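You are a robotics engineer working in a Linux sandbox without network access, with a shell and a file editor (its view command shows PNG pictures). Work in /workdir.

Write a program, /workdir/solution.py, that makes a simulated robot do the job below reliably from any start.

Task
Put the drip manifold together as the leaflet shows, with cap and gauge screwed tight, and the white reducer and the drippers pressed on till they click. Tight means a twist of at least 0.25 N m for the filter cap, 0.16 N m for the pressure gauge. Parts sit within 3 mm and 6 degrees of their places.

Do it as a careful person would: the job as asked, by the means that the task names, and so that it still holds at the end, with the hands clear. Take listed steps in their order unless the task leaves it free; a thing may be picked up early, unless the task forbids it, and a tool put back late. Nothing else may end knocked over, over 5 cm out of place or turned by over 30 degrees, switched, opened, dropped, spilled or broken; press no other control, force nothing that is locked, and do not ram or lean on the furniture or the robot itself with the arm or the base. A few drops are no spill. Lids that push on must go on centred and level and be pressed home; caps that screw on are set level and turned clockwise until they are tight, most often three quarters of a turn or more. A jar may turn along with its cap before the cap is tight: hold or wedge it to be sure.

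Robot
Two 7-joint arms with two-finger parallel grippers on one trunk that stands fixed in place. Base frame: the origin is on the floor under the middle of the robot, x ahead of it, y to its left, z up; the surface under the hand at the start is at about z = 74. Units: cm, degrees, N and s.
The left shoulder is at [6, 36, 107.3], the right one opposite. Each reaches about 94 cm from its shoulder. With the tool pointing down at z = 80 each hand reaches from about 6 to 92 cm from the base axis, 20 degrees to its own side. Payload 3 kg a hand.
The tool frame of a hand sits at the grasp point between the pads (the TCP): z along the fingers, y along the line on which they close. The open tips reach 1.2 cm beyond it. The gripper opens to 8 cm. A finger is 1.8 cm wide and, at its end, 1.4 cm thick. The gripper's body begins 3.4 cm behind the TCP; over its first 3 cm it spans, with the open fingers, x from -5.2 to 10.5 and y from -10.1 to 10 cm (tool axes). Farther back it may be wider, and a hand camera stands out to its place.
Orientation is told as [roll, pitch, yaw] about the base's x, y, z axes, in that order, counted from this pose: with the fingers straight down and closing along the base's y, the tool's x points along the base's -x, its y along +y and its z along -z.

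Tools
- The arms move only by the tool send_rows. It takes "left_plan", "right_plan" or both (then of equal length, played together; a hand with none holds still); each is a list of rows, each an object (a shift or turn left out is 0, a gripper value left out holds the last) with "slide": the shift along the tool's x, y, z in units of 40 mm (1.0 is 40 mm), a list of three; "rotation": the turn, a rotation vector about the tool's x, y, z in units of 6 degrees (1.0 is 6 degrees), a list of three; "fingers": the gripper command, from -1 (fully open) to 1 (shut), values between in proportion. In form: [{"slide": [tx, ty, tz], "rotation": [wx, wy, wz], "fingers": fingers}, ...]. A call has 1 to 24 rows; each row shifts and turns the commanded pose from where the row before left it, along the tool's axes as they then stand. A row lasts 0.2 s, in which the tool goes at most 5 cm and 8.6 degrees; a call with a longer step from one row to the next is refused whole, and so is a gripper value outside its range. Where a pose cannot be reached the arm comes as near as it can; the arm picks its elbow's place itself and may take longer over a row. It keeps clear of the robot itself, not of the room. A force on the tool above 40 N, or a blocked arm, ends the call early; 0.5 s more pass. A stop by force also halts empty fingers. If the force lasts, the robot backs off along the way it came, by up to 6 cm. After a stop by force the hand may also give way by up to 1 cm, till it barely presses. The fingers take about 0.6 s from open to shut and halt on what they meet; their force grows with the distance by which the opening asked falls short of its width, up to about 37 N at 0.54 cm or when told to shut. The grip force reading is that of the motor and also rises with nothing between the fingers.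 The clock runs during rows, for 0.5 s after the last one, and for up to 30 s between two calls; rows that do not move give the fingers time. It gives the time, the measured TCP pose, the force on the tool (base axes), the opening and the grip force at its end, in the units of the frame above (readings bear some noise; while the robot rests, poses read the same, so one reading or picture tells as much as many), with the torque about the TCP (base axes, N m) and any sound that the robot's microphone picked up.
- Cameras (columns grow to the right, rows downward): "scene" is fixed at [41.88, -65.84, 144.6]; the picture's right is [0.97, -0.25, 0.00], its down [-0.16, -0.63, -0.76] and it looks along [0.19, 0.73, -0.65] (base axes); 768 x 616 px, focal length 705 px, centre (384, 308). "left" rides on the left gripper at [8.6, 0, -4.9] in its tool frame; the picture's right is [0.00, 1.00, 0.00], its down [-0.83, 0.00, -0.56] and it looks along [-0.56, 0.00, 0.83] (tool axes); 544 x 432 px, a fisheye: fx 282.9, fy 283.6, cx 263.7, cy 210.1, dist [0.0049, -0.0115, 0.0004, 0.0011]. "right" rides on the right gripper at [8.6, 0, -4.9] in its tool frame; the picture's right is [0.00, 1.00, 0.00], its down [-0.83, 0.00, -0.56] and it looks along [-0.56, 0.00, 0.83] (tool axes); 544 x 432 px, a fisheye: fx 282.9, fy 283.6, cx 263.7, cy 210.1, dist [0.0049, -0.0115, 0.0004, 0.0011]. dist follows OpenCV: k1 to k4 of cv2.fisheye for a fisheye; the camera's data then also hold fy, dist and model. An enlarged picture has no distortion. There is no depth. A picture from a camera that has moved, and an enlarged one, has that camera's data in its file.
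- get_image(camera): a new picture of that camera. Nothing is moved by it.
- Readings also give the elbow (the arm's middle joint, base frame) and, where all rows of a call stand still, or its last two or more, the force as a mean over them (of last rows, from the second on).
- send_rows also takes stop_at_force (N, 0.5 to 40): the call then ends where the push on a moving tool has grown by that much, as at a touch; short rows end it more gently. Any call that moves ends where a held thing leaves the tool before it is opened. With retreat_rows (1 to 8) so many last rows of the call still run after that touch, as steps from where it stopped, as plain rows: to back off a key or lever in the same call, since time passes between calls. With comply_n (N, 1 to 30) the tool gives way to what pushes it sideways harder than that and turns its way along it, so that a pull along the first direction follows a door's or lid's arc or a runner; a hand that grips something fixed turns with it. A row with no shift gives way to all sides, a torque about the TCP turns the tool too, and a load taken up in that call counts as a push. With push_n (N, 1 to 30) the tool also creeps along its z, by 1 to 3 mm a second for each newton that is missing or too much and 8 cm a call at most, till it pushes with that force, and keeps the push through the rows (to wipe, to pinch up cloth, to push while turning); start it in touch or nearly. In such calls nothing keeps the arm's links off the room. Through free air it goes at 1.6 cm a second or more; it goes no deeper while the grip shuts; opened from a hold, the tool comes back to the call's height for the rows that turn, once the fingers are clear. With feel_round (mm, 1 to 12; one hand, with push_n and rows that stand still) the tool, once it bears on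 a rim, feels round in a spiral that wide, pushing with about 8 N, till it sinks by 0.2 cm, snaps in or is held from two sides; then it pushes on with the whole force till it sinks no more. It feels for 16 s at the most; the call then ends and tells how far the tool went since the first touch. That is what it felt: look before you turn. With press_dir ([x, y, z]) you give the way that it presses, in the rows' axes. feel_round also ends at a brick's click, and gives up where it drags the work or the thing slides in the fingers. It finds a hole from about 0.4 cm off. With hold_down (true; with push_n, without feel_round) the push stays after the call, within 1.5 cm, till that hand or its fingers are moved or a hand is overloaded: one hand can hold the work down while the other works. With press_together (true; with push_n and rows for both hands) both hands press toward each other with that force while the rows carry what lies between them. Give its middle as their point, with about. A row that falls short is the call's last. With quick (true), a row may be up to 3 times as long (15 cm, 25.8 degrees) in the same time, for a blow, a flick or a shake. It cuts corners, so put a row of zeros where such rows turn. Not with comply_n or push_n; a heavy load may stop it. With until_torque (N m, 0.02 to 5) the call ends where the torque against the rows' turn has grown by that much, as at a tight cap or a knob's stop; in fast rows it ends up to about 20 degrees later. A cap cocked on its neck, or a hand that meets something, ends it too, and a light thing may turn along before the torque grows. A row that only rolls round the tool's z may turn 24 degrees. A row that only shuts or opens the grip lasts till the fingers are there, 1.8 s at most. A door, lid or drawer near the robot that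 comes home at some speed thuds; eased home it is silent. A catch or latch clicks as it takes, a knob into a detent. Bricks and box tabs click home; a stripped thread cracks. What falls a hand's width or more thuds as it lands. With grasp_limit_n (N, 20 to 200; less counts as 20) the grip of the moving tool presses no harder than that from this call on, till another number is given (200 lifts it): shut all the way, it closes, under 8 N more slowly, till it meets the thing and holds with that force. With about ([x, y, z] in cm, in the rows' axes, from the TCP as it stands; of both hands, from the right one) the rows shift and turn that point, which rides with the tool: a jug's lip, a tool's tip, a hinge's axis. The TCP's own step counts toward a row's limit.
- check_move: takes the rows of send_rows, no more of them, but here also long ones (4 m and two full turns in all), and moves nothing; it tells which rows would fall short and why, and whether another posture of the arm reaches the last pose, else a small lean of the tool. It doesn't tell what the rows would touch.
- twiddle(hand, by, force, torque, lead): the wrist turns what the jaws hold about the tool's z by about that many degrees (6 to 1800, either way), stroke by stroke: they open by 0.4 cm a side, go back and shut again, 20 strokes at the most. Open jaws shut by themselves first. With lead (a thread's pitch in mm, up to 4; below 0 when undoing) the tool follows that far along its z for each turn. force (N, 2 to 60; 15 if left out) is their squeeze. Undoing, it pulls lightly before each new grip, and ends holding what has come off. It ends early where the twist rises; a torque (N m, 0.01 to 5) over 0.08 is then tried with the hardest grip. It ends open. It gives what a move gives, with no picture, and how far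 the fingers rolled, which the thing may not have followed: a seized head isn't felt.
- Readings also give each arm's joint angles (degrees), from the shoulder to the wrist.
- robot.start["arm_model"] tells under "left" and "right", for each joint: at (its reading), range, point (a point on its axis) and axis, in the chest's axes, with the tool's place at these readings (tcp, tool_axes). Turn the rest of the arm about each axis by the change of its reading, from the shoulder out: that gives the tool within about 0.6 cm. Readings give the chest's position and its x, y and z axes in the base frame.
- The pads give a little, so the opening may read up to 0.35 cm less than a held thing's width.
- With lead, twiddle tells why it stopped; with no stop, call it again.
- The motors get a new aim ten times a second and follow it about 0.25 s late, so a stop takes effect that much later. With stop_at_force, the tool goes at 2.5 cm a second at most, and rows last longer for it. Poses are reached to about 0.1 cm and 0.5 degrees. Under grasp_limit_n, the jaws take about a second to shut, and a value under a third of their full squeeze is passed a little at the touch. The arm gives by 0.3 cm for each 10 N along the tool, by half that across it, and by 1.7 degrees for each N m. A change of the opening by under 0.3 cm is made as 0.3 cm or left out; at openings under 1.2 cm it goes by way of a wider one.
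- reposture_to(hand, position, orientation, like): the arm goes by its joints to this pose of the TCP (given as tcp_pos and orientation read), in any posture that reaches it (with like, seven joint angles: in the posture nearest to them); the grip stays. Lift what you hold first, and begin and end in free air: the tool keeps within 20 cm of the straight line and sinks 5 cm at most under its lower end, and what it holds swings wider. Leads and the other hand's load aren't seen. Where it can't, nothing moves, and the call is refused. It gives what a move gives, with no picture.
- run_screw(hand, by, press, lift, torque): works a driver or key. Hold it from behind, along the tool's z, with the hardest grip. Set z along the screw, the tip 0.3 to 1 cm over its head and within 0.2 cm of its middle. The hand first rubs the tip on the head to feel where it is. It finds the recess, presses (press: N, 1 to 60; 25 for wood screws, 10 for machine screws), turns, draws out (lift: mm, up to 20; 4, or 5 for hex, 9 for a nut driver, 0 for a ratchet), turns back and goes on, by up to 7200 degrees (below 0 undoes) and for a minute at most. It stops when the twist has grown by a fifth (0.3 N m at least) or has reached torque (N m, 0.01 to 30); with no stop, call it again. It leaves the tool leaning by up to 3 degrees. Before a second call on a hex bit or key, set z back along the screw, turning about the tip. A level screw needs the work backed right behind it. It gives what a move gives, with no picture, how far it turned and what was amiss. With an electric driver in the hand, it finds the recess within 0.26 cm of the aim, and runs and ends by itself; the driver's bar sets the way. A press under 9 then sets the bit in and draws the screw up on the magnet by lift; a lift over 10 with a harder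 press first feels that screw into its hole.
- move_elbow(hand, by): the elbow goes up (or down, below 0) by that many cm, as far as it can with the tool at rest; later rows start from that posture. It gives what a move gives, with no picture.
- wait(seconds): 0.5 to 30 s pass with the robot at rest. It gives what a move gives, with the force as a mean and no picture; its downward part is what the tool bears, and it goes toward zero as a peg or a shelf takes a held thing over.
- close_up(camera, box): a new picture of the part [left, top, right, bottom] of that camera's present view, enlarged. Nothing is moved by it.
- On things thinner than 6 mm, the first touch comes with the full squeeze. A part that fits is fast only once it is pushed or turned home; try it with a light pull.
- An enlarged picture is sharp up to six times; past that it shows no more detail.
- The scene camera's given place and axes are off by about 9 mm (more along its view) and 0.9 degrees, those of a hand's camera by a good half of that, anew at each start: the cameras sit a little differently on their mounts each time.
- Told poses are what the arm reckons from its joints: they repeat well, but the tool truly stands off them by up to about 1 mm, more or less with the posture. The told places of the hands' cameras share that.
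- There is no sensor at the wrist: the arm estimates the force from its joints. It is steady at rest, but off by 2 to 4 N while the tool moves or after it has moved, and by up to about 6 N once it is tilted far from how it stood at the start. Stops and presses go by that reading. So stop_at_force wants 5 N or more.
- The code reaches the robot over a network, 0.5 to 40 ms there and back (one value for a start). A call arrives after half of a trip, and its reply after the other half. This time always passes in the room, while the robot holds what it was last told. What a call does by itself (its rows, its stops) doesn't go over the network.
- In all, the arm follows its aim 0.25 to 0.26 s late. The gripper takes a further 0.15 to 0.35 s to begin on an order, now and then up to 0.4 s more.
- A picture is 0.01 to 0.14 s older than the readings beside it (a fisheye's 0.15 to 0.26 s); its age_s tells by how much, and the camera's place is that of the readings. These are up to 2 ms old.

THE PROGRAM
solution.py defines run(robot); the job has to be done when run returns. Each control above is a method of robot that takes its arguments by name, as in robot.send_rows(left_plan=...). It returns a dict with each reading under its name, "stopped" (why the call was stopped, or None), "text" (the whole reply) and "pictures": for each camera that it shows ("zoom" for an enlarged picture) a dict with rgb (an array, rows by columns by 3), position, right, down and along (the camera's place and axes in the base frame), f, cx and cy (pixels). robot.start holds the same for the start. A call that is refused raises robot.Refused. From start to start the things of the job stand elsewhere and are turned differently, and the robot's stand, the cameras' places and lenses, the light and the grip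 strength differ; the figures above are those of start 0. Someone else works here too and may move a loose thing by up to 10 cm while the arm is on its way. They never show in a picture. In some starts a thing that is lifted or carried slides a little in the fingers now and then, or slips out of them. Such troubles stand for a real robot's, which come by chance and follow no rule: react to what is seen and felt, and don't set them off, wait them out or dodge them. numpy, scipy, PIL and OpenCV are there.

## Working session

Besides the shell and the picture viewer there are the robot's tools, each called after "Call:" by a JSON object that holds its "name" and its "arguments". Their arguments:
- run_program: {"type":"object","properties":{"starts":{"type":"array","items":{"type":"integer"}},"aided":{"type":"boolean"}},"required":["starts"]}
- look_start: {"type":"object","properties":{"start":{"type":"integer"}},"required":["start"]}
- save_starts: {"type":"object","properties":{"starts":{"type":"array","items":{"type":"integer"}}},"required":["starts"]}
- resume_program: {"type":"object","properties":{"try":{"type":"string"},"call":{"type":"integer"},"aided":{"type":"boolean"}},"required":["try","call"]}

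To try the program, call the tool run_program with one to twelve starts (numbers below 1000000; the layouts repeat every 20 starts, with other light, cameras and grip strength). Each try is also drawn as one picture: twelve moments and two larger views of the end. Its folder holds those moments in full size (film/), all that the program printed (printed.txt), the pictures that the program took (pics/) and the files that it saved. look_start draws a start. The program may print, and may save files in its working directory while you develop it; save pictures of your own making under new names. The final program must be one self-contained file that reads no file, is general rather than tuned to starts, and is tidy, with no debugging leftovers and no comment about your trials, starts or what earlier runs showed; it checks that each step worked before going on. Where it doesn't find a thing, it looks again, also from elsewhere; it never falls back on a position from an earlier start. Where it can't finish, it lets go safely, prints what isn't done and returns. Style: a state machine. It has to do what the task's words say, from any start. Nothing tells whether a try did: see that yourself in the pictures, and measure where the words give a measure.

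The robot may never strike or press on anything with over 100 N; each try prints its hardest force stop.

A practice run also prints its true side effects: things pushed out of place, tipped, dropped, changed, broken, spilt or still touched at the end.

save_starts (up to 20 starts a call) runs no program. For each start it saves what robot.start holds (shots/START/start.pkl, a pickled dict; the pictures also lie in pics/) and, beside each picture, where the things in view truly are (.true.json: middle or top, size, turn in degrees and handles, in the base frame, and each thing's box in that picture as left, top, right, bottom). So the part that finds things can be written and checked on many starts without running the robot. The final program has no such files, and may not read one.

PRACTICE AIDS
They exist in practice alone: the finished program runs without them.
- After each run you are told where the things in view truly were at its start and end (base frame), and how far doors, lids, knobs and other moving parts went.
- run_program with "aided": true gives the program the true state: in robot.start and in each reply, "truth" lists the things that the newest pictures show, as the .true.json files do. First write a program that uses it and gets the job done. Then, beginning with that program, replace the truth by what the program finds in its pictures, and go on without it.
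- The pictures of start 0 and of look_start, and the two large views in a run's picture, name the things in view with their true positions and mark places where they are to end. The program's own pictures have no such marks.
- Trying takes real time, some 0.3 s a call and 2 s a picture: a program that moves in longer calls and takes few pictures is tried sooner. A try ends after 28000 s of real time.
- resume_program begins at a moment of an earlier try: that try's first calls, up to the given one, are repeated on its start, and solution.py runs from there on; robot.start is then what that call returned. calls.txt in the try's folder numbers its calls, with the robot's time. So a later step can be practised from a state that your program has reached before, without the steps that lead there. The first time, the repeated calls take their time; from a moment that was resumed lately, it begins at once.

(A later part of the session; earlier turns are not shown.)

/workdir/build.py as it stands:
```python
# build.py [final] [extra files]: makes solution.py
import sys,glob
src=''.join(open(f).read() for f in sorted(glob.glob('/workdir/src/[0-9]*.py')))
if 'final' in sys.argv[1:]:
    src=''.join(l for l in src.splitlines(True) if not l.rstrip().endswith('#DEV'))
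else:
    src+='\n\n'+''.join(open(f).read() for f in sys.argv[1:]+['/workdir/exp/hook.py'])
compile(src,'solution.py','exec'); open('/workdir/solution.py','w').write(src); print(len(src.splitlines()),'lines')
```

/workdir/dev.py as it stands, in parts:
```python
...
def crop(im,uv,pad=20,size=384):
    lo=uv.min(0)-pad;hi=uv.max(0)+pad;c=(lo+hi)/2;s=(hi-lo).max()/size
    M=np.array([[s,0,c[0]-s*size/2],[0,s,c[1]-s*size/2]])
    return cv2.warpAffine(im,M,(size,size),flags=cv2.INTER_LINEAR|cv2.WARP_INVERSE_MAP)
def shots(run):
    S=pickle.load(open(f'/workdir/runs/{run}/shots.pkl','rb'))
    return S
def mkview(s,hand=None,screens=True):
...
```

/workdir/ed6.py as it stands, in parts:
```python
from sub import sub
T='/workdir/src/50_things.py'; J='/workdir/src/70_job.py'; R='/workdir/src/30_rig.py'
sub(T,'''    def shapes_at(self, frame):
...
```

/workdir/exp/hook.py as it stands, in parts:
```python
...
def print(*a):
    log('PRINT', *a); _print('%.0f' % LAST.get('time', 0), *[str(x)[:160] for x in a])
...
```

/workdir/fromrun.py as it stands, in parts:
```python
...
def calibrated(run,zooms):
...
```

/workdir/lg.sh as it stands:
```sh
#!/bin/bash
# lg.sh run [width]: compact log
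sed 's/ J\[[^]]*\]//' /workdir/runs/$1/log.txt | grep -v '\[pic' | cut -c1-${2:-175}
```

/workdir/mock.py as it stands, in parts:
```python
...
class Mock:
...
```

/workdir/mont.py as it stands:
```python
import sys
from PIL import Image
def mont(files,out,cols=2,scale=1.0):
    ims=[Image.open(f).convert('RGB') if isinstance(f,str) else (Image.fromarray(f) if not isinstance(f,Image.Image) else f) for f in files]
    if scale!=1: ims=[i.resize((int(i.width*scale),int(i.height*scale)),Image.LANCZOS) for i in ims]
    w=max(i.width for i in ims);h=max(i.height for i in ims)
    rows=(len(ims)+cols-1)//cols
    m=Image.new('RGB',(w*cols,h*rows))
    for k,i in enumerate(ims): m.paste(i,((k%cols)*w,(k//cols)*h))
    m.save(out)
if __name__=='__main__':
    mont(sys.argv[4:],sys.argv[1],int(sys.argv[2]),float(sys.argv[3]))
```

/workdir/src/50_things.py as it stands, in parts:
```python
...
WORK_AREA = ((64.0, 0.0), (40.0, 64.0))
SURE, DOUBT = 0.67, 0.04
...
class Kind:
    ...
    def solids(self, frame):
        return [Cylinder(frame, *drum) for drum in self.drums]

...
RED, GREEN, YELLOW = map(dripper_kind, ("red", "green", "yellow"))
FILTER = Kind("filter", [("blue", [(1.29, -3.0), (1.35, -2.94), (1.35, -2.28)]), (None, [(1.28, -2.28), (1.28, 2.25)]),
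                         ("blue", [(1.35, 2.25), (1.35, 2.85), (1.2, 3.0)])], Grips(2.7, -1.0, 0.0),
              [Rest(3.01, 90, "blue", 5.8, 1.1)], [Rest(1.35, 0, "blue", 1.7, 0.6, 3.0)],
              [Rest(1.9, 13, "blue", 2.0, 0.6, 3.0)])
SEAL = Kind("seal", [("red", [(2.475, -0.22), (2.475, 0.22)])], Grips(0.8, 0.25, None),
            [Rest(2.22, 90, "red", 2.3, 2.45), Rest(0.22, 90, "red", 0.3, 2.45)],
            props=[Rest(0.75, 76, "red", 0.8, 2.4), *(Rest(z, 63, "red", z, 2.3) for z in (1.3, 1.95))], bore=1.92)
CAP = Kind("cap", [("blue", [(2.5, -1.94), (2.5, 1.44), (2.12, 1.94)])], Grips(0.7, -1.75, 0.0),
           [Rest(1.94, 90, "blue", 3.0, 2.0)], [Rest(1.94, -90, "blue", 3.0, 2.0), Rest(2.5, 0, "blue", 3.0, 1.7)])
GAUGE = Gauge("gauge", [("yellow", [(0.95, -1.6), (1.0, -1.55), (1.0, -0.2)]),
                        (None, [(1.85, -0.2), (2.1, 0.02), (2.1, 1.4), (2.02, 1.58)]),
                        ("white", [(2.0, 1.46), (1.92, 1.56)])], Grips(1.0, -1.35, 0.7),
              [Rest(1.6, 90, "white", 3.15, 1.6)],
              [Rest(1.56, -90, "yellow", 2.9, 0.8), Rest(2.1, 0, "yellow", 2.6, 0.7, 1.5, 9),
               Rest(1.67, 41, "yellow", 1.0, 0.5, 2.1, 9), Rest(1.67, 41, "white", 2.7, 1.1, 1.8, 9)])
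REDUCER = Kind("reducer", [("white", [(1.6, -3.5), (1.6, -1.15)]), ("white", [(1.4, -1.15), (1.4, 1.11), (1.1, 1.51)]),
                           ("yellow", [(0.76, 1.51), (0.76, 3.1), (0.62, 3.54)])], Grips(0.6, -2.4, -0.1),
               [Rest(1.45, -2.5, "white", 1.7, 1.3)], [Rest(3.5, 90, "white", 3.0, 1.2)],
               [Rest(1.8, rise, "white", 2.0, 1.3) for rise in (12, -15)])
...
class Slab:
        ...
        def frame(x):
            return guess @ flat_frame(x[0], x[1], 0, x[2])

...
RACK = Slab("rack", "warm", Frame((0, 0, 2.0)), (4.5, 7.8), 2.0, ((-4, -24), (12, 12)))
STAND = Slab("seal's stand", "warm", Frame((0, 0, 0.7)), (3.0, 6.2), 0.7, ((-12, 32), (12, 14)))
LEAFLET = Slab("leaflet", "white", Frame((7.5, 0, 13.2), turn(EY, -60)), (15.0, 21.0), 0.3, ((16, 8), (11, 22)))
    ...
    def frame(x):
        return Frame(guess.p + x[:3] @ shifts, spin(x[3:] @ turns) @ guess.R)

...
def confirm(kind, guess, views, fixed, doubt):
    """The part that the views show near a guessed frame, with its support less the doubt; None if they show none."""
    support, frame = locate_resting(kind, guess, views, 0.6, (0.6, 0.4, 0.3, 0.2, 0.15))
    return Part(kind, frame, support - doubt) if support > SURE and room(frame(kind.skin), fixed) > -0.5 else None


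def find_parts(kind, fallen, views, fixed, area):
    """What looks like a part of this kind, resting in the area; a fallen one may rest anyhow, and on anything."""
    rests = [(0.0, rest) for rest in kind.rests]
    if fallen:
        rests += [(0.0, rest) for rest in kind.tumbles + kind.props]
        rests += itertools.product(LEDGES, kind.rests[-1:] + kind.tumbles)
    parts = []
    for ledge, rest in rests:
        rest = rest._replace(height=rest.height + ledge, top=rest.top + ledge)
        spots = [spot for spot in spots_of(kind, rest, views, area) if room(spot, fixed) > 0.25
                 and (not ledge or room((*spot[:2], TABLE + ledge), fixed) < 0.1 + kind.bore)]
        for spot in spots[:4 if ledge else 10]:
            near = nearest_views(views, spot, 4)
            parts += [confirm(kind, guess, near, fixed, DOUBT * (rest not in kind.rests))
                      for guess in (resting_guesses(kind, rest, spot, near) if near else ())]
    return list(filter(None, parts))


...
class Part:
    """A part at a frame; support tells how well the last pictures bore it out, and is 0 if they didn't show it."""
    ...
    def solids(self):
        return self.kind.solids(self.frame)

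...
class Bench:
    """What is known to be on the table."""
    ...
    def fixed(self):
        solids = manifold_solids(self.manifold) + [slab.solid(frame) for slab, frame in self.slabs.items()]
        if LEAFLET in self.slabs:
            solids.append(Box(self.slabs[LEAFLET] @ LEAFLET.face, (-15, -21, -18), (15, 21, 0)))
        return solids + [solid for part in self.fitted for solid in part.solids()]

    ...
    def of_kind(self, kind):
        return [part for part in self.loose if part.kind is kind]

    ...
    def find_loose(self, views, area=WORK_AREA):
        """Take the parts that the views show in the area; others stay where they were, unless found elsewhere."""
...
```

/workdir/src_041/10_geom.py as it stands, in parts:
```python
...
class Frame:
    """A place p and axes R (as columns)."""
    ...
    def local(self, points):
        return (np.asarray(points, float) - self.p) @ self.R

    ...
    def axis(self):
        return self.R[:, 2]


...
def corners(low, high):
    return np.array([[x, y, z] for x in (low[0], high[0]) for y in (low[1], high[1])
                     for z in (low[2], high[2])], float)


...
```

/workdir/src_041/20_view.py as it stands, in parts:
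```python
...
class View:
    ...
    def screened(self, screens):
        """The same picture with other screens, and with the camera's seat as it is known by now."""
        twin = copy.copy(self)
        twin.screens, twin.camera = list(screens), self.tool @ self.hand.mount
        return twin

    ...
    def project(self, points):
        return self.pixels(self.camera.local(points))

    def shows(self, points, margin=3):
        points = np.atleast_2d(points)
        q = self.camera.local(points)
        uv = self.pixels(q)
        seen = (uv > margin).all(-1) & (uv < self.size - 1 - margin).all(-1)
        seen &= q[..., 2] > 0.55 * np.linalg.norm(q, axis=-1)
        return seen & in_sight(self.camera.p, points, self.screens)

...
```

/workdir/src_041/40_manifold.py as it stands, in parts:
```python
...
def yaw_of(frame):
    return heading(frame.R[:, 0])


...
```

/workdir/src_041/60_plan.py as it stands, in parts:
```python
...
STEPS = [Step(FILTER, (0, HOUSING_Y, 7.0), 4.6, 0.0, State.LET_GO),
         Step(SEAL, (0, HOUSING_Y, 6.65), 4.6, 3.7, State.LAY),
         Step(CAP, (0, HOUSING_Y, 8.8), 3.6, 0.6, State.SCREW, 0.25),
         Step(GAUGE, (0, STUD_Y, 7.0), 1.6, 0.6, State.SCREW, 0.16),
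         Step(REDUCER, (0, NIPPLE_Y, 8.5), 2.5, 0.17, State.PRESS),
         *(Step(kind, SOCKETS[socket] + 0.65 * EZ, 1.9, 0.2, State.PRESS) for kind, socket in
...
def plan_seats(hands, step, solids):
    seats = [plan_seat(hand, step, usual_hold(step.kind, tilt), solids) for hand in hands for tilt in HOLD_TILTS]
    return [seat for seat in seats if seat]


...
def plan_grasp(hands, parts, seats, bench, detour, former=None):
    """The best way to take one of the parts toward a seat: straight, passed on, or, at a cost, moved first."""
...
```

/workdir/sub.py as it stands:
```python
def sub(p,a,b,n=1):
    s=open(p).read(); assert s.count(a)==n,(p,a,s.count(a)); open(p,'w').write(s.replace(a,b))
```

```bash
cd /workdir && export OMP_NUM_THREADS=1 && (nohup sh -c 'for r in 3 4 5 6; do for s in 15 5 3 9 14 0 6 4 12 11 17 7; do timeout 240 python3 mock.py -r $r $s > v/one.txt || echo "$s TIMEOUT" > v/one.txt; sed "s/^/r$r /" v/one.txt; done; done' > m_c.txt 2>&1 &); ls -d runs/*441*; cat fromrun.py; cat t50.py; ./lg.sh 041_start441 150 2>/dev/null | grep -n "slipped" | head
```

```text
runs/041_start441
runs/042_start441
"""Views rebuilt from a try's pics folder (final builds keep no shots)."""
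import dev, os
from dev import *
def load_run(run):
    P=f'/workdir/runs/{run}/pics/'; H={'left':Hand('left',1),'right':Hand('right',-1)}
    H['left'].other,H['right'].other=H['right'],H['left']
    raw={}; last={}
    for f in sorted(os.listdir(P)):
        if not f.endswith('.png') or 'scene' in f: continue
        d=json.load(open(P+f[:-4]+'.json')); d['rgb']=cv2.imread(P+f)[:,:,::-1].copy()
        R=np.c_[d['right'],d['down'],d['along']]; u,_,vt=np.linalg.svd(R); cam=Frame(d['position'],u@vt)
        name=f[4:-4]
        if name=='zoom': name=min(last,key=lambda n:np.linalg.norm(last[n]-cam.p))
        last[name]=cam.p; raw[int(f[:3]),name]=(d,cam@CAMERA.inverse(),'zoom' in f)
    def view(key):
        d,pose,z=raw[key]; h=H[key[1]]; h.pose=pose; h.width=8.0
        v=View(d,h,h.fingers()); v.key=key; return v
    for n,h in H.items(): h.gain=colour_gain(view((0,n)))
    return H,raw,view
def calibrated(run,zooms):
    H,raw,view=load_run(run)
    wide=[k for k in raw if not raw[k][2] and k[0]<=max(max(z) for z in zooms.values())+1]
    V=[view(k) for k in wide]
    _,man=max((match_sockets(v,(70,-5),(20,34),range(-16,17,4),0.2) for v in V),key=lambda f:f[0])
    for n,h in H.items():
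        marks=[]
        for i in zooms[n]:
            key=next(k for k in raw if k[0]==i); raw[i,n]=raw[key]; marks+=socket_marks(view((i,n)),man)
        mount,m,_=solve_mount(marks,[],man); pads=pad_marks([v for v in V if v.hand is h],mount)
        h.mount,h.manifold,mis=solve_mount(marks,pads,m); print(n,len(marks),h.manifold.p,mis)
    b=Bench([s.kind for s in STEPS]); b.manifold=H['left'].manifold; b.find_slabs(V)
    return H,raw,view,b,V
from dev import *
import time
# replay every LOOK of some full runs: known = previous result; compare the finds with the log
import re,sys
K={k.name:k for k in (RED,GREEN,YELLOW,FILTER,SEAL,CAP,GAUGE,REDUCER)}
for start in map(int,sys.argv[1:]):
    b,H=bench_for(start); Hs,run=hands_for(start)
    V=[mkview(x,Hs.get(x['cam'])) for x in shots(run) if x['cam']!='scene']; V=[v for v in V if v.lens is not None]
    old=[(p.kind,p.frame) for p in b.loose]; t=time.time()
    b.find_loose(V)
    print(start,len(b.loose),'min support %.2f'%min(p.support for p in b.loose),'max shift %.2f'%max(min(np.linalg.norm(p.frame.p-f.p)+angle_between(p.frame.axis,f.axis)/50 for k,f in old if k is p.kind) for p in b.loose),'%.0fs'%(time.time()-t),flush=True)
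```

```bash
cd /workdir && export OMP_NUM_THREADS=1 && cat runs/041_start441/printed.txt; ls -t t*.py | head -3; ls runs/041_start441/pics | grep png | tr '\n' ' ' | cut -c1-2500
```

```text
the cap resists with 0.44 N m
the gauge resists with 0.32 N m
trouble in SET_DOWN: the red dripper slipped out of the fingers
trouble in RECOVER: the red dripper slipped out of the fingers
trouble in SEARCH: the red dripper is not to be found
trouble in SEARCH: the red dripper is not to be found
trouble in SEARCH: the red dripper is not to be found
Not fitted: red dripper, green dripper, green dripper, yellow dripper, yellow dripper
t51.py
t50.py
t49.py
000_left.png 000_right.png 000_scene.png 002_left.png 003_right.png 006_left.png 007_right.png 009_left.png 010_right.png 015_zoom.png 016_left.png 018_zoom.png 021_zoom.png 022_left.png 026_zoom.png 027_right.png 029_zoom.png 032_zoom.png 033_right.png 037_left.png 038_zoom.png 042_zoom.png 045_left.png 046_zoom.png 050_left.png 051_zoom.png 053_zoom.png 060_zoom.png 069_zoom.png 071_left.png 072_zoom.png 074_zoom.png 090_left.png 091_zoom.png 094_zoom.png 101_zoom.png 108_zoom.png 110_left.png 111_zoom.png 113_zoom.png 120_zoom.png 171_zoom.png 173_left.png 174_zoom.png 176_zoom.png 183_zoom.png 259_zoom.png 263_right.png 264_zoom.png 267_zoom.png 276_zoom.png 286_zoom.png 295_zoom.png 297_left.png 298_zoom.png 300_zoom.png 309_zoom.png 317_zoom.png 327_zoom.png 331_left.png 332_zoom.png 335_zoom.png 347_left.png 348_right.png 350_left.png 351_right.png 354_left.png 355_right.png 358_right.png 361_left.png 363_left.png 366_right.png 369_right.png 372_left.png 375_right.png 378_left.png 381_right.png 384_left.png 389_left.png 390_right.png 392_left.png 393_right.png 395_left.png 396_right.png 399_right.png 402_left.png 404_left.png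 408_right.png 410_right.png 413_left.png 416_right.png 419_left.png 422_right.png 426_left.png 430_left.png 431_right.png 433_left.png 434_right.png 436_left.png 437_right.png 440_right.png 443_left.png 445_left.png 449_right.png 451_right.png 454_left.png 457_right.png 460_left.png 463_right.png 466_left.png 
```

```bash
cd /workdir && export OMP_NUM_THREADS=1 && cat > t52.py <<'E'
from fromrun import *
import time
H,raw,view,b,V=calibrated('041_start441',{'left':[15,18,21],'right':[26,29,32]})
b.fitted=[Part(s.kind,Frame(b.manifold(s.place))) for s in STEPS[:5]]
b.fallen.add(RED); t=time.time()
b.find_loose([view(k) for k in raw if 347<=k[0]<=355])
for p in b.loose: print(p.kind.name,round(p.support,2),p.frame.p,p.frame.axis)
print(time.time()-t)
for h in H.values(): h.pose=h.order=h.park; h.width=8.0
p=max(b.of_kind(RED),key=lambda p:p.frame.p[2])
seats=plan_seats(H.values(),STEPS[5],b.solids())
g=plan_grasp(list(H.values()),[p],seats,b,8)
print(g.cost,g.then,g.hand.name,g.pose.p,g.width,g.span)
E
python3 t52.py
```

```text
left 18 [68.974  1.186 73.929] 0.003073317782451569
right 18 [68.958  1.152 74.028] 0.0023656257455566907
green dripper 0.99 [ 70.847 -23.029  74.998] [ 0.384  0.923 -0.008]
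red dripper 0.96 [73.045 14.763 75.097] [-0.614 -0.698  0.37 ]
green dripper 0.95 [ 77.911 -13.617  74.955] [-0.812  0.584  0.021]
red dripper 0.94 [69.186 16.986 85.702] [-0.315 -0.949  0.001]
yellow dripper 0.94 [ 78.393 -33.361  74.983] [-0.305 -0.952 -0.008]
yellow dripper 0.92 [58.717 -0.611 75.004] [-0.915  0.403  0.011]
3.2176856994628906
3.8739796490339256 State.HAND_OVER left [69.728 18.619 86.101] 2.7799999999738887 0.7799999999738887
```

```bash
cd /workdir && export OMP_NUM_THREADS=1 && cat > t53.py <<'E'
from dev import *
import sys
K={k.name:k for k in (RED,GREEN,YELLOW,FILTER,SEAL,CAP,GAUGE,REDUCER,RACK,STAND,LEAFLET)}
def case(run,n):
    kind,n0,n1,T,fitted,loose,slabs,man=pickle.load(open(f'runs/{run}/drop{n:03d}.pkl','rb'))
    b=Bench([s.kind for s in STEPS]); b.manifold=Frame(*man); b.slabs={K[k]:Frame(p,R) for k,p,R in slabs}
    b.fitted=[Part(K[k],Frame(p,R)) for k,p,R in fitted]; b.loose=[Part(K[k],Frame(p,R)) for k,p,R in loose]
    S=shots(run); return K[kind],b,[mkview(s) for s in S[n0:n0+16] if s['cam']!='scene'],[t for t in T if t['centre'][2]>70][-1],n1-n0
if __name__=='__main__':
    rows=[]
    for run,n in (('042_start424',166),('042_start438',149),('042_start465',122)):
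        kind,b,V,t,m=case(run,n); print(t); c=np.array(t['centre'])
        ims=[]
        for v in sorted([v for v in V if v.shows(c[None]+[0,0,1])[0]],key=lambda v:np.linalg.norm(v.camera.p-c))[:5]:
            ims.append(crop(np.clip(v.rgb,0,255).astype(np.uint8)[:,:,::-1].copy(),v.project(c+corners((-4,-4,-1),(4,4,1))),0,260))
        rows.append(np.hstack(ims+[ims[0]*0]*(5-len(ims))))
    cv2.imwrite('v/lost.png',np.vstack(rows))
E
python3 t53.py
```

```text
{'name': 'dripper', 'centre': [74.2, -4.9, 79.6], 'size': [2.0, 2.0, 3.9], 'yaw': -78.0, 'tilt': 66, 'foot_top_z': [77.5, 81.6]}
{'name': 'dripper', 'centre': [69.7, -7.0, 79.2], 'size': [2.0, 2.0, 3.9], 'yaw': 8.0, 'tilt': 76, 'foot_top_z': [77.5, 80.9]}
{'name': 'dripper', 'centre': [83.7, 5.3, 76.2], 'size': [2.0, 2.0, 3.9], 'yaw': 6.0, 'tilt': 90, 'foot_top_z': [75.1, 77.3]}
```

View /workdir/v/lost.png

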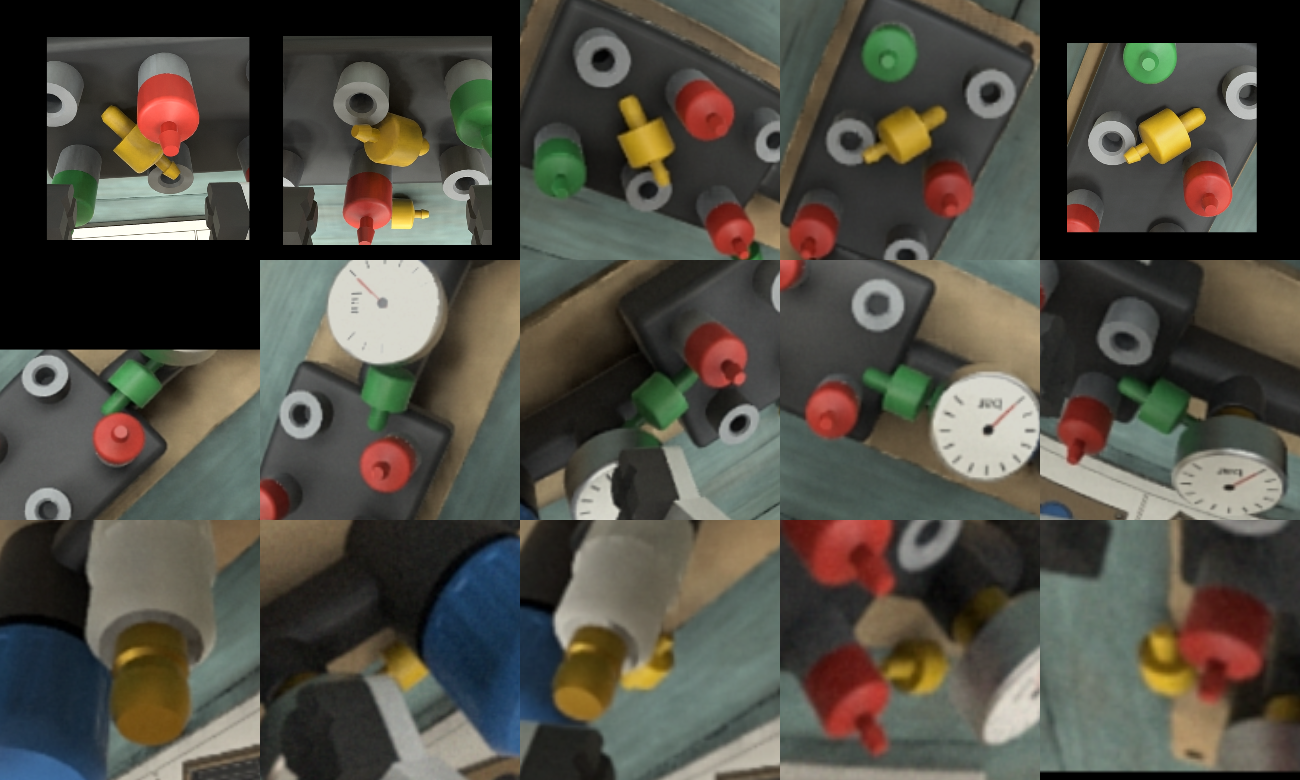

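```bash
cd /workdir && export OMP_NUM_THREADS=1 && ./lg.sh 042_start424 170 | awk '$1>1405 && $1<=1615' | grep "PRINT\|chosen\|planned\|== SEARCH\|found yel\|sharpen\|grip 0" ; echo; ./lg.sh 042_start438 170 | awk '$1>1270 && $1<=1490' | grep "PRINT\|chosen\|planned\|== SEARCH\|found gre\|sharpen\|grip 0"; echo;  ./lg.sh 042_start465 170 | awk '$1>1130 && $1<=1400' | grep "PRINT\|chosen\|planned\|== SEARCH\|found yel\|sharpen\|grip 0"
```

```text
1426.8 == SEARCH yellow dripper
1443.2   found yellow dripper 0.75 [74.1  -5.48 79.31] [-0.32 -0.95 -0.02]
1443.2 chosen yellow dripper SET_DOWN right c6.2 [74.   -5.78 79.78] y180 t0 l0 w5.75 span3.91 
1461.9   found yellow dripper 0.66 [74.14 -4.8  79.33] [ 0.5   0.87 -0.04]
1461.9 sharpen 0.73 [0.06 0.03 0.05] turn 3.6 [74.19 -4.77 79.38] [ 0.49  0.87 -0.1 ]
1461.9 planned yellow dripper SET_DOWN right c8.9 [74.02 -4.85 80.  ] y179 t2 l-0 w5.12 span3.74 
1474.5 sharpen 0.45 [-0.07 -0.01  0.04] turn 9.7 [74.13 -4.78 79.41] [ 0.34  0.94 -0.07]
1478.4 PRINT trouble in PICK: the fingers met something on the way to the yellow dripper
1487.6 chosen yellow dripper SET_DOWN right c8.5 [74.14 -4.78 79.77] y-5 t0 l0 w4.63 span3.93 
1500.2   found yellow dripper 0.80 [74.19 -4.8  79.45] [ 0.49  0.86 -0.09]
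1500.2 sharpen 0.93 [ 0.02 -0.04  0.01] turn 2.5 [74.2  -4.84 79.45] [ 0.51  0.85 -0.13]
1500.2 planned yellow dripper SET_DOWN right c9.6 [74.23 -4.84 79.76] y-5 t0 l0 w4.48 span3.78 
1506.9 sharpen 0.18 [-0.12 -0.18 -0.01] turn 0.8 [74.09 -5.02 79.44] [ 0.5   0.86 -0.12]
1511.7   found yellow dripper 0.79 [74.39 -4.72 79.32] [0.61 0.79 0.03]
1511.7 sharpen 0.75 [-0.11 -0.15  0.07] turn 3.6 [74.28 -4.87 79.39] [0.65 0.76 0.06]
1511.7 planned yellow dripper SET_DOWN right c11.1 [73.38 -5.86 79.8 ] y91 t3 l0 w4.96 span2.83 
1522.7 sharpen 0.77 [-0.07 -0.03  0.11] turn 7.3 [74.21 -4.9  79.51] [0.55 0.83 0.1 ]
1554.8 grip 0.0 R [73.57 -5.86 80.05] y96 t2 F[ 2.5  6.1 -0.6] M[-0.23 -0.04 -0.56] w2.02
1556.2 PRINT trouble in PICK: the yellow dripper slipped out of the fingers
1556.9 grip 0.0 R [73.43 -5.99 83.14] y98 t3 F[-1.6  1.  -0.3] M[-0.21 -0.07 -0.03] w0.00
1574.8   found yellow dripper 0.76 [74.16 -5.36 79.35] [-0.28 -0.96  0.  ]
1574.8 chosen yellow dripper SET_DOWN right c6.1 [74.01 -5.37 79.77] y-1 t-2 l0 w4.93 span3.93 
1592.7   found yellow dripper 0.85 [63.39 -5.53 76.94] [-0.06 -1.   -0.02]
1592.7 sharpen 0.34 [ 0.02 -0.01 -0.05] turn 4.3 [63.41 -5.53 76.89] [-0.08 -0.99 -0.1 ]
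1592.7 chosen yellow dripper SET_DOWN left c2.8 [63.41 -5.54 77.22] y-4 t0 l0 w5.33 span3.93 
1601.8   found yellow dripper 0.81 [62.76 -5.07 76.84] [-0.03 -1.   -0.09]
1601.8 sharpen 0.40 [ 0.03  0.11 -0.04] turn 4.2 [62.79 -4.96 76.79] [-0.02 -0.99 -0.16]
1601.8 planned yellow dripper SET_DOWN left c3.3 [62.79 -4.96 77.08] y-1 t0 l0 w5.35 span3.95 
1604.6 sharpen 0.06 [-0.31 -0.19 -0.03] turn 2.5 [62.47 -5.14 76.77] [-0.07 -0.98 -0.16]
1607.2   found yellow dripper 0.81 [62.73 -5.02 76.74] [-0.04 -0.99 -0.12]
1607.2 sharpen 0.42 [ 0.03  0.1  -0.03] turn 3.0 [62.76 -4.92 76.7 ] [-0.02 -0.99 -0.16]
1607.2 planned yellow dripper SET_DOWN left c3.6 [62.76 -4.92 76.99] y-1 t0 l0 w5.35 span3.95 
1610.0 sharpen 0.10 [-0.38 -0.12 -0.03] turn 0.5 [62.38 -5.04 76.67] [-0.02 -0.99 -0.16]
1612.6   found yellow dripper 0.83 [74.24 -5.03 79.29] [-0.44 -0.9   0.03]
1612.6 sharpen 0.57 [-0.07  0.09 -0.01] turn 7.6 [74.17 -4.94 79.28] [-0.31 -0.95  0.02]
1612.6 PRINT DROP 166 yel LOST 203s sb4.0 true [array([ 0.19, -1.12,  5.62])] found []

1293.5 == SEARCH green dripper
1332.2   found green dripper 0.90 [73.23 -6.32 75.84] [ 0.85  0.53 -0.01]
1332.2 chosen green dripper SET_DOWN right c11.7 [74.61 -6.26 76.53] y-7 t13 l-1 w3.78 span2.44 
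1357.3 PRINT trouble in LOOK: the green dripper is no longer where it was
1377.6 == SEARCH green dripper
1417.4   found green dripper 0.96 [73.36 -6.21 75.88] [ 0.18  0.98 -0.03]
1417.4 chosen green dripper SET_DOWN right c11.4 [74.11 -6.2  76.56] y3 t13 l-0 w5.00 span3.94 
1467.0 PRINT trouble in LOOK: the green dripper is no longer where it was
1486.1   found green dripper 0.96 [72.12 -5.97 75.85] [ 0.11  0.99 -0.  ]
1486.1 PRINT trouble in CHOOSE: no hand can get at the green dripper
1486.1 PRINT DROP 149 gre LOST 213s sb6.0 true [array([0.73, 6.8 , 5.23])] found []
1486.1 chosen yellow dripper SET_DOWN right c0.3 [ 59.11 -46.56  75.4 ] y33 t0 l0 w3.40 span2.00 

1150.2 == SEARCH yellow dripper
1184.8   found yellow dripper 0.79 [ 81.52 -19.11  75.82] [ 0.73 -0.68  0.  ]
1184.8 chosen yellow dripper SET_DOWN right c8.2 [ 80.98 -17.88  76.42] y99 t-19 l-1 w4.11 span2.33 
1208.4   found yellow dripper 0.94 [ 82.3  -20.11  75.23] [-0.69  0.72  0.01]
1208.4 sharpen 1.00 [ 0.    0.04 -0.08] turn 0.2 [ 82.31 -20.08  75.16] [-0.69  0.72  0.  ]
1208.4 chosen yellow dripper SET_DOWN right c12.6 [ 82.48 -20.77  76.37] y45 t-17 l10 w6.57 span3.95 
1219.8   found yellow dripper 0.86 [ 82.33 -20.17  75.16] [-0.7   0.72  0.02]
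1219.8 sharpen 0.94 [-0.01  0.02 -0.02] turn 1.0 [ 82.32 -20.15  75.14] [-0.69  0.72  0.  ]
1219.8 planned yellow dripper SET_DOWN right c12.6 [ 82.5  -20.85  76.37] y45 t-17 l10 w6.57 span3.95 
1222.4 sharpen 1.00 [ 0.02 -0.01 -0.05] turn 0.2 [ 82.35 -20.15  75.09] [-0.69  0.72 -0.  ]
1230.9 grip 0.0 R [ 82.58 -20.86  76.35] y45 t-17 F[-0.1  0.8 -1.5] M[0.   0.11 0.08] w2.77
1232.6 PRINT trouble in PICK: the yellow dripper slipped out of the fingers
1233.3 grip 0.0 R [ 82.54 -20.9   79.8 ] y45 t-17 F[-1.5  1.7 -1.3] M[-0.25 -0.03 -0.08] w0.00
1250.2 == SEARCH yellow dripper
1258.4   found yellow dripper 0.65 [ 80.63 -19.07  75.11] [ 0.82 -0.43  0.37]
1258.4 chosen yellow dripper SET_DOWN right c12.2 [ 81.9 -19.2  76. ] y74 t-12 l-5 w8.00 span3.89 
1302.0 PRINT trouble in LOOK: the yellow dripper is no longer where it was
1319.7   found yellow dripper 0.91 [ 80.45 -19.11  75.07] [ 0.92 -0.21 -0.34]
1319.7 chosen yellow dripper SET_DOWN right c12.5 [ 79.57 -19.41  76.68] y56 t-21 l-18 w4.77 span3.26 
1345.8 PRINT trouble in LOOK: the yellow dripper is no longer where it was
1363.2 == SEARCH yellow dripper
1371.7   found yellow dripper 0.74 [ 80.63 -19.06  75.11] [ 0.83 -0.42  0.38]
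1371.7 chosen yellow dripper SET_DOWN right c12.2 [ 82.24 -19.3   76.14] y73 t-11 l-2 w8.00 span3.86 
1395.0 PRINT trouble in LOOK: the yellow dripper is no longer where it was
1395.0 PRINT DROP 122 yel LOST 265s sb4.2 true [array([-50.97, -17.51, -72.99]), array([ 4.65, 14.06,  2.21])] found []
```

```bash
cd /workdir && export OMP_NUM_THREADS=1 && cat m_c.txt m_d.txt | sed 's/<the [a-z]* resists[^>]*>//g' | grep -v "done 11.*put together" | cut -c1-600; cat m_c.txt m_d.txt | wc -l; cat m_c.txt m_d.txt | grep -o "<trouble[^>]*>" | sort | uniq -c; ps aux | grep mock.py | grep -v grep | cut -c1-60,150-250
cat > t54.py <<'E'
from t53 import *
import dev, time
def one(run,n,S):
    kind,n0,n1,T,fitted,loose,slabs,man=pickle.load(open(f'runs/{run}/drop{n:03d}.pkl','rb'))
    T=[t for t in T if t['centre'][2]>70 and abs(t['centre'][1])<62 and t['centre'][0]<103]
    if not T: return
    b=Bench([s.kind for s in STEPS]); b.manifold=Frame(*man); b.slabs={K[k]:Frame(p,R) for k,p,R in slabs}
    b.fitted=[Part(K[k],Frame(p,R)) for k,p,R in fitted]; kind=K[kind]
    c=np.array(T[-1]['centre']); q=b.manifold.local(c)
    if abs(q[0])>13 or not -13<q[1]<30: return
    V=[mkview(s) for s in S[n0:n0+6]]; fixed=b.fixed(); V=[v.screened(v.screens+fixed) for v in V]
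    t=time.time(); P=sorted(find_parts(kind,True,V,fixed,WORK_AREA),key=lambda p:-p.support)
    others=[Frame(p,R).p for k,p,R in loose if K[k] is kind and np.linalg.norm(p-c)>2.5]
    good=[p for p in P if np.linalg.norm(p.frame.p-c)<2.5]; bad=[p for p in P if p not in good and all(np.linalg.norm(p.frame.p-o)>2.5 for o in others)]
    print(run[-3:],n,kind.name[:3],q.round(1),'tilt',T[-1]['tilt'],'|', '%.2f off %.2f rise %.0f'%(good[0].support,np.linalg.norm(good[0].frame.p-c),np.degrees(np.arcsin(good[0].frame.axis[2]))) if good else 'NONE','| false %.2f %s'%(bad[0].support,b.manifold.local(bad[0].frame.p).round(1)) if bad else '','%.0fs'%(time.time()-t),flush=True)
for d in sorted(glob.glob('runs/042_*')):
    run=d[5:]; S=shots(run)
    for f in sorted(glob.glob(d+'/drop*.pkl')): one(run,int(f[-7:-4]),S)
E
timeout 560 python3 t54.py > v/old.txt; wc -l v/old.txt; grep -c NONE v/old.txt; grep "NONE\|false\|off [1-9]\|off 0.[5-9]" v/old.txt
```

```text
41
      1 <trouble in LOOK: the left hand has no free way>
      1 <trouble in SET_DOWN: there is no room to set the yellow dripper down>
agent    12822  0.0  0.1   5260  4216 ?        S    02:27   hon3 mock.py -r $r $s > v/one.txt || echo "$s TIMEOUT" > v/one.txt; sed "s/^/r$r /" v/one.txt; done; 
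agent    12944  0.0  0.0   7696  3248 ?        S    02:29   
agent    12945 99.6  2.5 426644 105564 ?       R    02:29   k.py -r 3 0
85 v/old.txt
5
424 166 yel [ 0.2 -1.1  5.6] tilt 66 | NONE  3s
432 31 red [-10.8   0.4   1.5] tilt 92 | 0.97 off 0.14 rise -4 | false 0.75 [-46.2  15.6   1.8] 10s
438 112 gre [ 6.  -1.9  1.2] tilt 111 | NONE  3s
438 149 gre [0.7 6.8 5.2] tilt 76 | NONE  2s
440 137 yel [-2.8 -9.7  1. ] tilt 90 | NONE  3s
465 122 yel [ 4.6 14.1  2.2] tilt 90 | NONE  3s
```

```bash
cd /workdir && export OMP_NUM_THREADS=1 && python3 - <<'E'
from sub import sub
sub('src/50_things.py',"kind.rests[-1:] + kind.tumbles)","kind.rests[-1:] + kind.tumbles + kind.props)")
sub('src/50_things.py',"fixed) < 0.1 + kind.bore)]","fixed) < 0.6 + kind.bore)]")
E
timeout 580 python3 t54.py > v/new.txt; wc -l v/new.txt; grep "NONE\|false\|off [1-9]\|off 0.[5-9]" v/new.txt; grep "^424 166\|^438 149\|^438 112" v/new.txt; paste <(cut -d'|' -f1,2 v/old.txt) <(cut -d'|' -f2 v/new.txt) | awk '{n=NF; if ($(n-1)!=$(n-7)) print}' | head -30
```

```text
69 v/new.txt
432 31 red [-10.8   0.4   1.5] tilt 92 | 0.97 off 0.14 rise -4 | false 0.75 [-46.2  15.6   1.8] 22s
438 112 gre [ 6.  -1.9  1.2] tilt 111 | NONE  7s
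440 137 yel [-2.8 -9.7  1. ] tilt 90 | NONE  7s
424 166 yel [ 0.2 -1.1  5.6] tilt 66 | 0.80 off 0.17 rise -20  7s
438 112 gre [ 6.  -1.9  1.2] tilt 111 | NONE  7s
438 149 gre [0.7 6.8 5.2] tilt 76 | 0.82 off 0.19 rise 2  7s
424 166 yel [ 0.2 -1.1  5.6] tilt 66 | NONE  3s	 0.80 off 0.17 rise -20  7s
425 115 gre [-0.2  0.6  5.4] tilt 90 | 0.85 off 0.13 rise 1  2s	 0.86 off 0.09 rise -19  6s
432 31 red [-10.8   0.4   1.5] tilt 92 | 0.97 off 0.14 rise -4 	 0.97 off 0.14 rise -4 
432 142 gre [-2.5 12.2  2.2] tilt 90 | 0.82 off 0.48 rise -1  2s	 0.83 off 0.34 rise -19  7s
438 112 gre [ 6.  -1.9  1.2] tilt 111 | NONE  3s	 NONE  7s
438 149 gre [0.7 6.8 5.2] tilt 76 | NONE  2s	 0.82 off 0.19 rise 2  7s
440 137 yel [-2.8 -9.7  1. ] tilt 90 | NONE  3s	 NONE  7s
441 31 red [-3.7  9.8  2.7] tilt 92 | 0.89 off 0.24 rise -2  7s	 0.91 off 0.10 rise 1  18s
459 184 yel [11.  -5.8  1. ] tilt 90 | 0.94 off 0.25 rise 0  3s	
465 104 yel [-11.4  14.2   1. ] tilt 90 | 0.96 off 0.02 rise 1  3s	
465 113 yel [-3.8  9.9  2.2] tilt 90 | 0.91 off 0.17 rise -0  3s	
465 122 yel [ 4.6 14.1  2.2] tilt 90 | NONE  3s	
467 43 red [11.6  9.5  1.1] tilt 90 | 0.97 off 0.12 rise 0  4s	
467 52 red [-3.7 21.1  2.3] tilt 90 | 0.95 off 0.15 rise 0  4s	
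467 70 red [12.9  9.2  1. ] tilt 90 | 0.99 off 0.09 rise 0  5s	
467 79 red [-0.3  0.6  5.5] tilt 90 | 0.70 off 0.14 rise 0  4s	
467 88 red [-0.3 -1.5  5.5] tilt 90 | 0.84 off 0.02 rise 1  3s	
467 97 red [-11.4  18.1   1.1] tilt 90 | 1.00 off 0.04 rise 1  4s	
467 106 red [-0.4  1.   5.4] tilt 90 | 0.73 off 0.04 rise -1  4s	
467 115 red [-10.3  25.    1.1] tilt 90 | 1.00 off 0.02 rise -0  4s	
467 124 red [ 6.6 20.4  1.1] tilt 90 | 1.00 off 0.14 rise 1  4s	
467 133 red [  8.4 -11.7   1. ] tilt 90 | 0.99 off 0.02 rise -0  4s	
467 142 red [ 1.6 -1.9  5.5] tilt 90 | 0.88 off 0.07 rise 0  3s	
467 169 red [6.2 8.6 1.1] tilt 90 | 1.00 off 0.05 rise 0  4s	
```

```bash
cd /workdir && export OMP_NUM_THREADS=1 && python3 - <<'E'
from sub import sub
sub('src/50_things.py',"""    for ledge, rest in rests:
        rest = rest._replace""","""    for ledge, rest in rests:
        doubt = DOUBT * (bool(ledge) + (rest not in kind.rests))
        rest = rest._replace""")
sub('src/50_things.py',"""confirm(kind, guess, near, fixed, DOUBT * (rest not in kind.rests))""","""confirm(kind, guess, near, fixed, doubt)""")
E
sed -n '/^def find_parts/,/^def find_in_hand/p' src/50_things.py; cat m_c.txt m_d.txt | sed 's/<the [a-z]* resists[^>]*>//g' | grep -v "done 11.*put together" | cut -c1-600; cat m_c.txt m_d.txt | wc -l; cat m_c.txt m_d.txt | grep -o "<trouble[^>]*>" | sort | uniq -c
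```

```text
def find_parts(kind, fallen, views, fixed, area):
    """What looks like a part of this kind, resting in the area; a fallen one may rest anyhow, and on anything."""
    rests = [(0.0, rest) for rest in kind.rests]
    if fallen:
        rests += [(0.0, rest) for rest in kind.tumbles + kind.props]
        rests += itertools.product(LEDGES, kind.rests[-1:] + kind.tumbles + kind.props)
    parts = []
    for ledge, rest in rests:
        doubt = DOUBT * (bool(ledge) + (rest not in kind.rests))
        rest = rest._replace(height=rest.height + ledge, top=rest.top + ledge)
        spots = [spot for spot in spots_of(kind, rest, views, area) if room(spot, fixed) > 0.25
                 and (not ledge or room((*spot[:2], TABLE + ledge), fixed) < 0.6 + kind.bore)]
        for spot in spots[:4 if ledge else 10]:
            near = nearest_views(views, spot, 4)
            parts += [confirm(kind, guess, near, fixed, doubt)
                      for guess in (resting_guesses(kind, rest, spot, near) if near else ())]
    return list(filter(None, parts))


def find_in_hand(holder, view):
r4 14 TIMEOUT
68
      1 <trouble in LOOK: the left hand has no free way>
      1 <trouble in SET_DOWN: there is no room to set the yellow dripper down>
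```

```bash
cd /workdir && export OMP_NUM_THREADS=1 && timeout 100 python3 -u mock.py -v -r 4 14 > v/r4_14.txt 2>&1; grep -v " move \| feel \| grip \|found\|sharpen\|stroke" v/r4_14.txt | cut -c1-200 | tail -8; python3 - <<'E'
import mock
from mock import *
mock.RANDOM=4
M=Mock(14)
print(M.b.manifold.p, M.b.manifold.local(M.b.slabs[LEAFLET].p),yaw_of(M.b.slabs[LEAFLET]))
for p in M.parts: print(p.kind.name,p.frame.p,M.b.manifold.local(p.frame.p),p.frame.axis)
E
```

```text
0 == SURVEY filter
11 == CALIBRATE filter
11 manifold 0.90 [74.034  1.219 73.97 ]
22 calibrated 18 0 [74.034  1.219 73.97 ] [ 8.6   0.   -4.86] 0.01
37 calibrated 18 0 [74.034  1.219 73.97 ] [ 8.6   0.   -4.86] 0.01
37 == MAP filter
37 == CHOOSE filter
[74.034  1.219 73.97 ] [12.027 10.489  0.   ] 12.594142590738379
seal [62.986 37.188 76.23 ] [-11.013  35.98    2.26 ] [-0.  0.  1.]
gauge [58.042 10.035 75.6  ] [-15.984   8.832   1.63 ] [0. 0. 1.]
red dripper [83.826 -7.314 75.   ] [ 9.783 -8.543  1.03 ] [ 0.606 -0.796  0.   ]
red dripper [51.353 20.025 75.   ] [-22.663  18.828   1.03 ] [0.755 0.656 0.   ]
green dripper [59.129  1.391 75.   ] [-14.906   0.187   1.03 ] [-0.673 -0.739  0.   ]
cap [72.912 36.752 75.94 ] [-1.087 35.534  1.97 ] [0. 0. 1.]
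yellow dripper [ 85.679 -14.638  75.   ] [ 11.629 -15.869   1.03 ] [-0.321  0.947  0.   ]
green dripper [81.57   0.464 75.   ] [ 7.535 -0.762  1.03 ] [ 0.517 -0.856  0.   ]
yellow dripper [63.397 -7.136 75.   ] [-10.646  -8.344   1.03 ] [-0.386  0.922  0.   ]
filter [80.921 38.582 77.01 ] [ 6.924 37.357  3.04 ] [0. 0. 1.]
reducer [70.885 56.224 75.45 ] [-3.095 55.008  1.48 ] [ 0.277  0.96  -0.044]
```

```bash
cd /workdir && export OMP_NUM_THREADS=1 && timeout 570 python3 -u mock.py -v -r 4 14 > v/r4_14.txt 2>&1; grep -v " move \| feel \| grip \|found\|sharpen\|stroke\|==\|in hand\|bears\|check\|press" v/r4_14.txt | cut -c1-300 | tail -32
```

```text
481 chosen red dripper HAND_OVER right c1.5 [50.1 18.9 75.4] y41 w2.8 span0.8 seat left t0 c0.4 n1
489 planned red dripper HAND_OVER right c1.5 [50.1 18.9 75.4] y41 w2.8 span0.8 seat left t0 c0.4 n1
509 by taker 0.90 [ 0. -0. -0.] turn 0.0 [-1.72 -0.    0.4 ] [-1. -0.  0.]
509 gap between hands 0.62
539 chosen red dripper SET_DOWN right c9.0 [83.6 -7.4 76. ] y-53 w3.1 span2.0 
547 planned red dripper SET_DOWN right c9.0 [83.6 -7.4 76. ] y-53 w3.1 span2.0 
572 chosen red dripper HAND_OVER left c1.4 [57.3 15.  75.4] y0 w2.8 span0.8 seat right t0 c0.4 n1
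580 planned red dripper HAND_OVER left c1.4 [57.3 15.  75.4] y0 w2.8 span0.8 seat right t0 c0.4 n1
600 by taker 0.90 [0. 0. 0.] turn 0.0 [-1.72  0.    0.4 ] [-1.  0. -0.]
600 gap between hands 0.62
631 chosen green dripper HAND_OVER left c2.2 [60.3  2.7 75.4] y-132 w2.8 span0.8 seat right t0 c1.2 n1
640 planned green dripper HAND_OVER left c2.2 [60.3  2.7 75.4] y-132 w2.8 span0.8 seat right t0 c1.2 n1
659 by taker 0.90 [0. 0. 0.] turn 0.0 [-1.72  0.    0.4 ] [-1. -0.  0.]
659 gap between hands 0.62
690 chosen green dripper HAND_OVER right c1.5 [48.1 -9.  75.4] y0 w2.8 span0.8 seat left t0 c0.5 n1
693 planned green dripper HAND_OVER right c1.5 [48.1 -9.  75.4] y0 w2.8 span0.8 seat left t0 c0.5 n1
713 by taker 0.90 [ 0. -0.  0.] turn 0.0 [-1.72 -0.    0.4 ] [-1. -0.  0.]
713 gap between hands 0.62
743 chosen yellow dripper SET_DOWN left c3.2 [63.4 -7.1 75.4] y-97 w3.8 span2.4 
746 planned yellow dripper SET_DOWN left c3.2 [63.4 -7.1 75.4] y-97 w3.8 span2.4 
769 chosen yellow dripper HAND_OVER right c2.7 [54.3 -6.4 75.4] y15 w2.8 span0.8 seat left t0 c1.7 n1
781 planned yellow dripper HAND_OVER right c2.7 [54.3 -6.4 75.4] y15 w2.8 span0.8 seat left t0 c1.7 n1
801 by taker 0.90 [ 0. -0. -0.] turn 0.0 [-1.72 -0.    0.4 ] [-1. -0. -0.]
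801 gap between hands 0.62
831 chosen yellow dripper SET_DOWN right c5.0 [ 85.5 -14.7  75.5] y19 w5.9 span3.9 
839 planned yellow dripper SET_DOWN right c5.0 [ 85.5 -14.7  75.5] y19 w5.9 span3.9 
863 chosen yellow dripper HAND_OVER right c1.4 [57.5 -6.9 75.4] y150 w2.8 span0.8 seat left t0 c0.4 n1
867 planned yellow dripper HAND_OVER right c1.4 [57.5 -6.9 75.4] y150 w2.8 span0.8 seat left t0 c0.4 n1
886 by taker 0.90 [-0. -0.  0.] turn 0.0 [-1.72 -0.    0.4 ] [-1. -0. -0.]
886 gap between hands 0.62
926 PRINT The manifold is put together.
14 done 11 robot 926 calls 418 pics 96 cpu 287 gre:Sr22 fil:Bl1 sea:Sl0 sea:Bl0 cap:Bl2/t0n29 <the cap resists with 0.45 N m> gau:Bl4/t0n10 <the gauge resists with 0.45 N m> red:Sl1 red:Hr0 red:Hr1 red:Sr9 red:Hl1 gre:Hl2 gre:Hr2 yel:Sl3 yel:Hr3 yel:Sr5 yel:Hr1 <The manifold is put together.> {'CHEC
```

```bash
cd /workdir && export OMP_NUM_THREADS=1 && pkill -f "for r in" ; pkill -f mock.py; cat m_c.txt m_d.txt | sed 's/<the [a-z]* resists[^>]*>//g' | grep -v "done 11.*put together" | cut -c1-300; cat m_c.txt m_d.txt | wc -l; (timeout 400 python3 mock.py -d 0.003 0 6 12 | sed 's/<the [a-z]* resists[^>]*>//g' | cut -c1-100 > m_a.txt &); timeout 200 python3 t50.py 1 5 15; timeout 100 python3 t52.py | tail -8; cat m_a.txt; python3 build.py final; diff solution.py final_041.py; awk 'length>120' solution.py | wc -l; python3 -m py_compile solution.py && echo compiled
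```

```text
r4 14 TIMEOUT
77
1 11 min support 0.88 max shift 0.08 7s
5 11 min support 0.85 max shift 0.05 7s
15 11 min support 0.91 max shift 0.06 7s
green dripper 0.99 [ 70.847 -23.029  74.998] [ 0.384  0.923 -0.008]
red dripper 0.96 [73.045 14.763 75.097] [-0.614 -0.698  0.37 ]
green dripper 0.95 [ 77.911 -13.617  74.955] [-0.812  0.584  0.021]
red dripper 0.94 [69.186 16.986 85.702] [-0.315 -0.949  0.001]
yellow dripper 0.94 [ 78.393 -33.361  74.983] [-0.305 -0.952 -0.008]
yellow dripper 0.92 [58.717 -0.611 75.004] [-0.915  0.403  0.011]
7.548027753829956
3.8739796490339256 State.HAND_OVER left [69.728 18.619 86.101] 2.7799999999738887 0.7799999999738887
2029 lines
717c717
< LEDGES = (0.85, 2.0, 4.3, 5.9, 8.58, 10.74)
---
> LEDGES = (0.85, 2.0, 4.3, 5.9)
954c954
<         rests += itertools.product(LEDGES, kind.rests[-1:] + kind.tumbles + kind.props)
---
>         rests += itertools.product(LEDGES, kind.rests[-1:] + kind.tumbles)
957d956
<         doubt = DOUBT * (bool(ledge) + (rest not in kind.rests))
960c959
<                  and (not ledge or room((*spot[:2], TABLE + ledge), fixed) < 0.6 + kind.bore)]
---
>                  and (not ledge or room((*spot[:2], TABLE + ledge), fixed) < 0.1 + kind.bore)]
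963c962
<             parts += [confirm(kind, guess, near, fixed, doubt)
---
>             parts += [confirm(kind, guess, near, fixed, DOUBT * (rest not in kind.rests))
0
compiled
```

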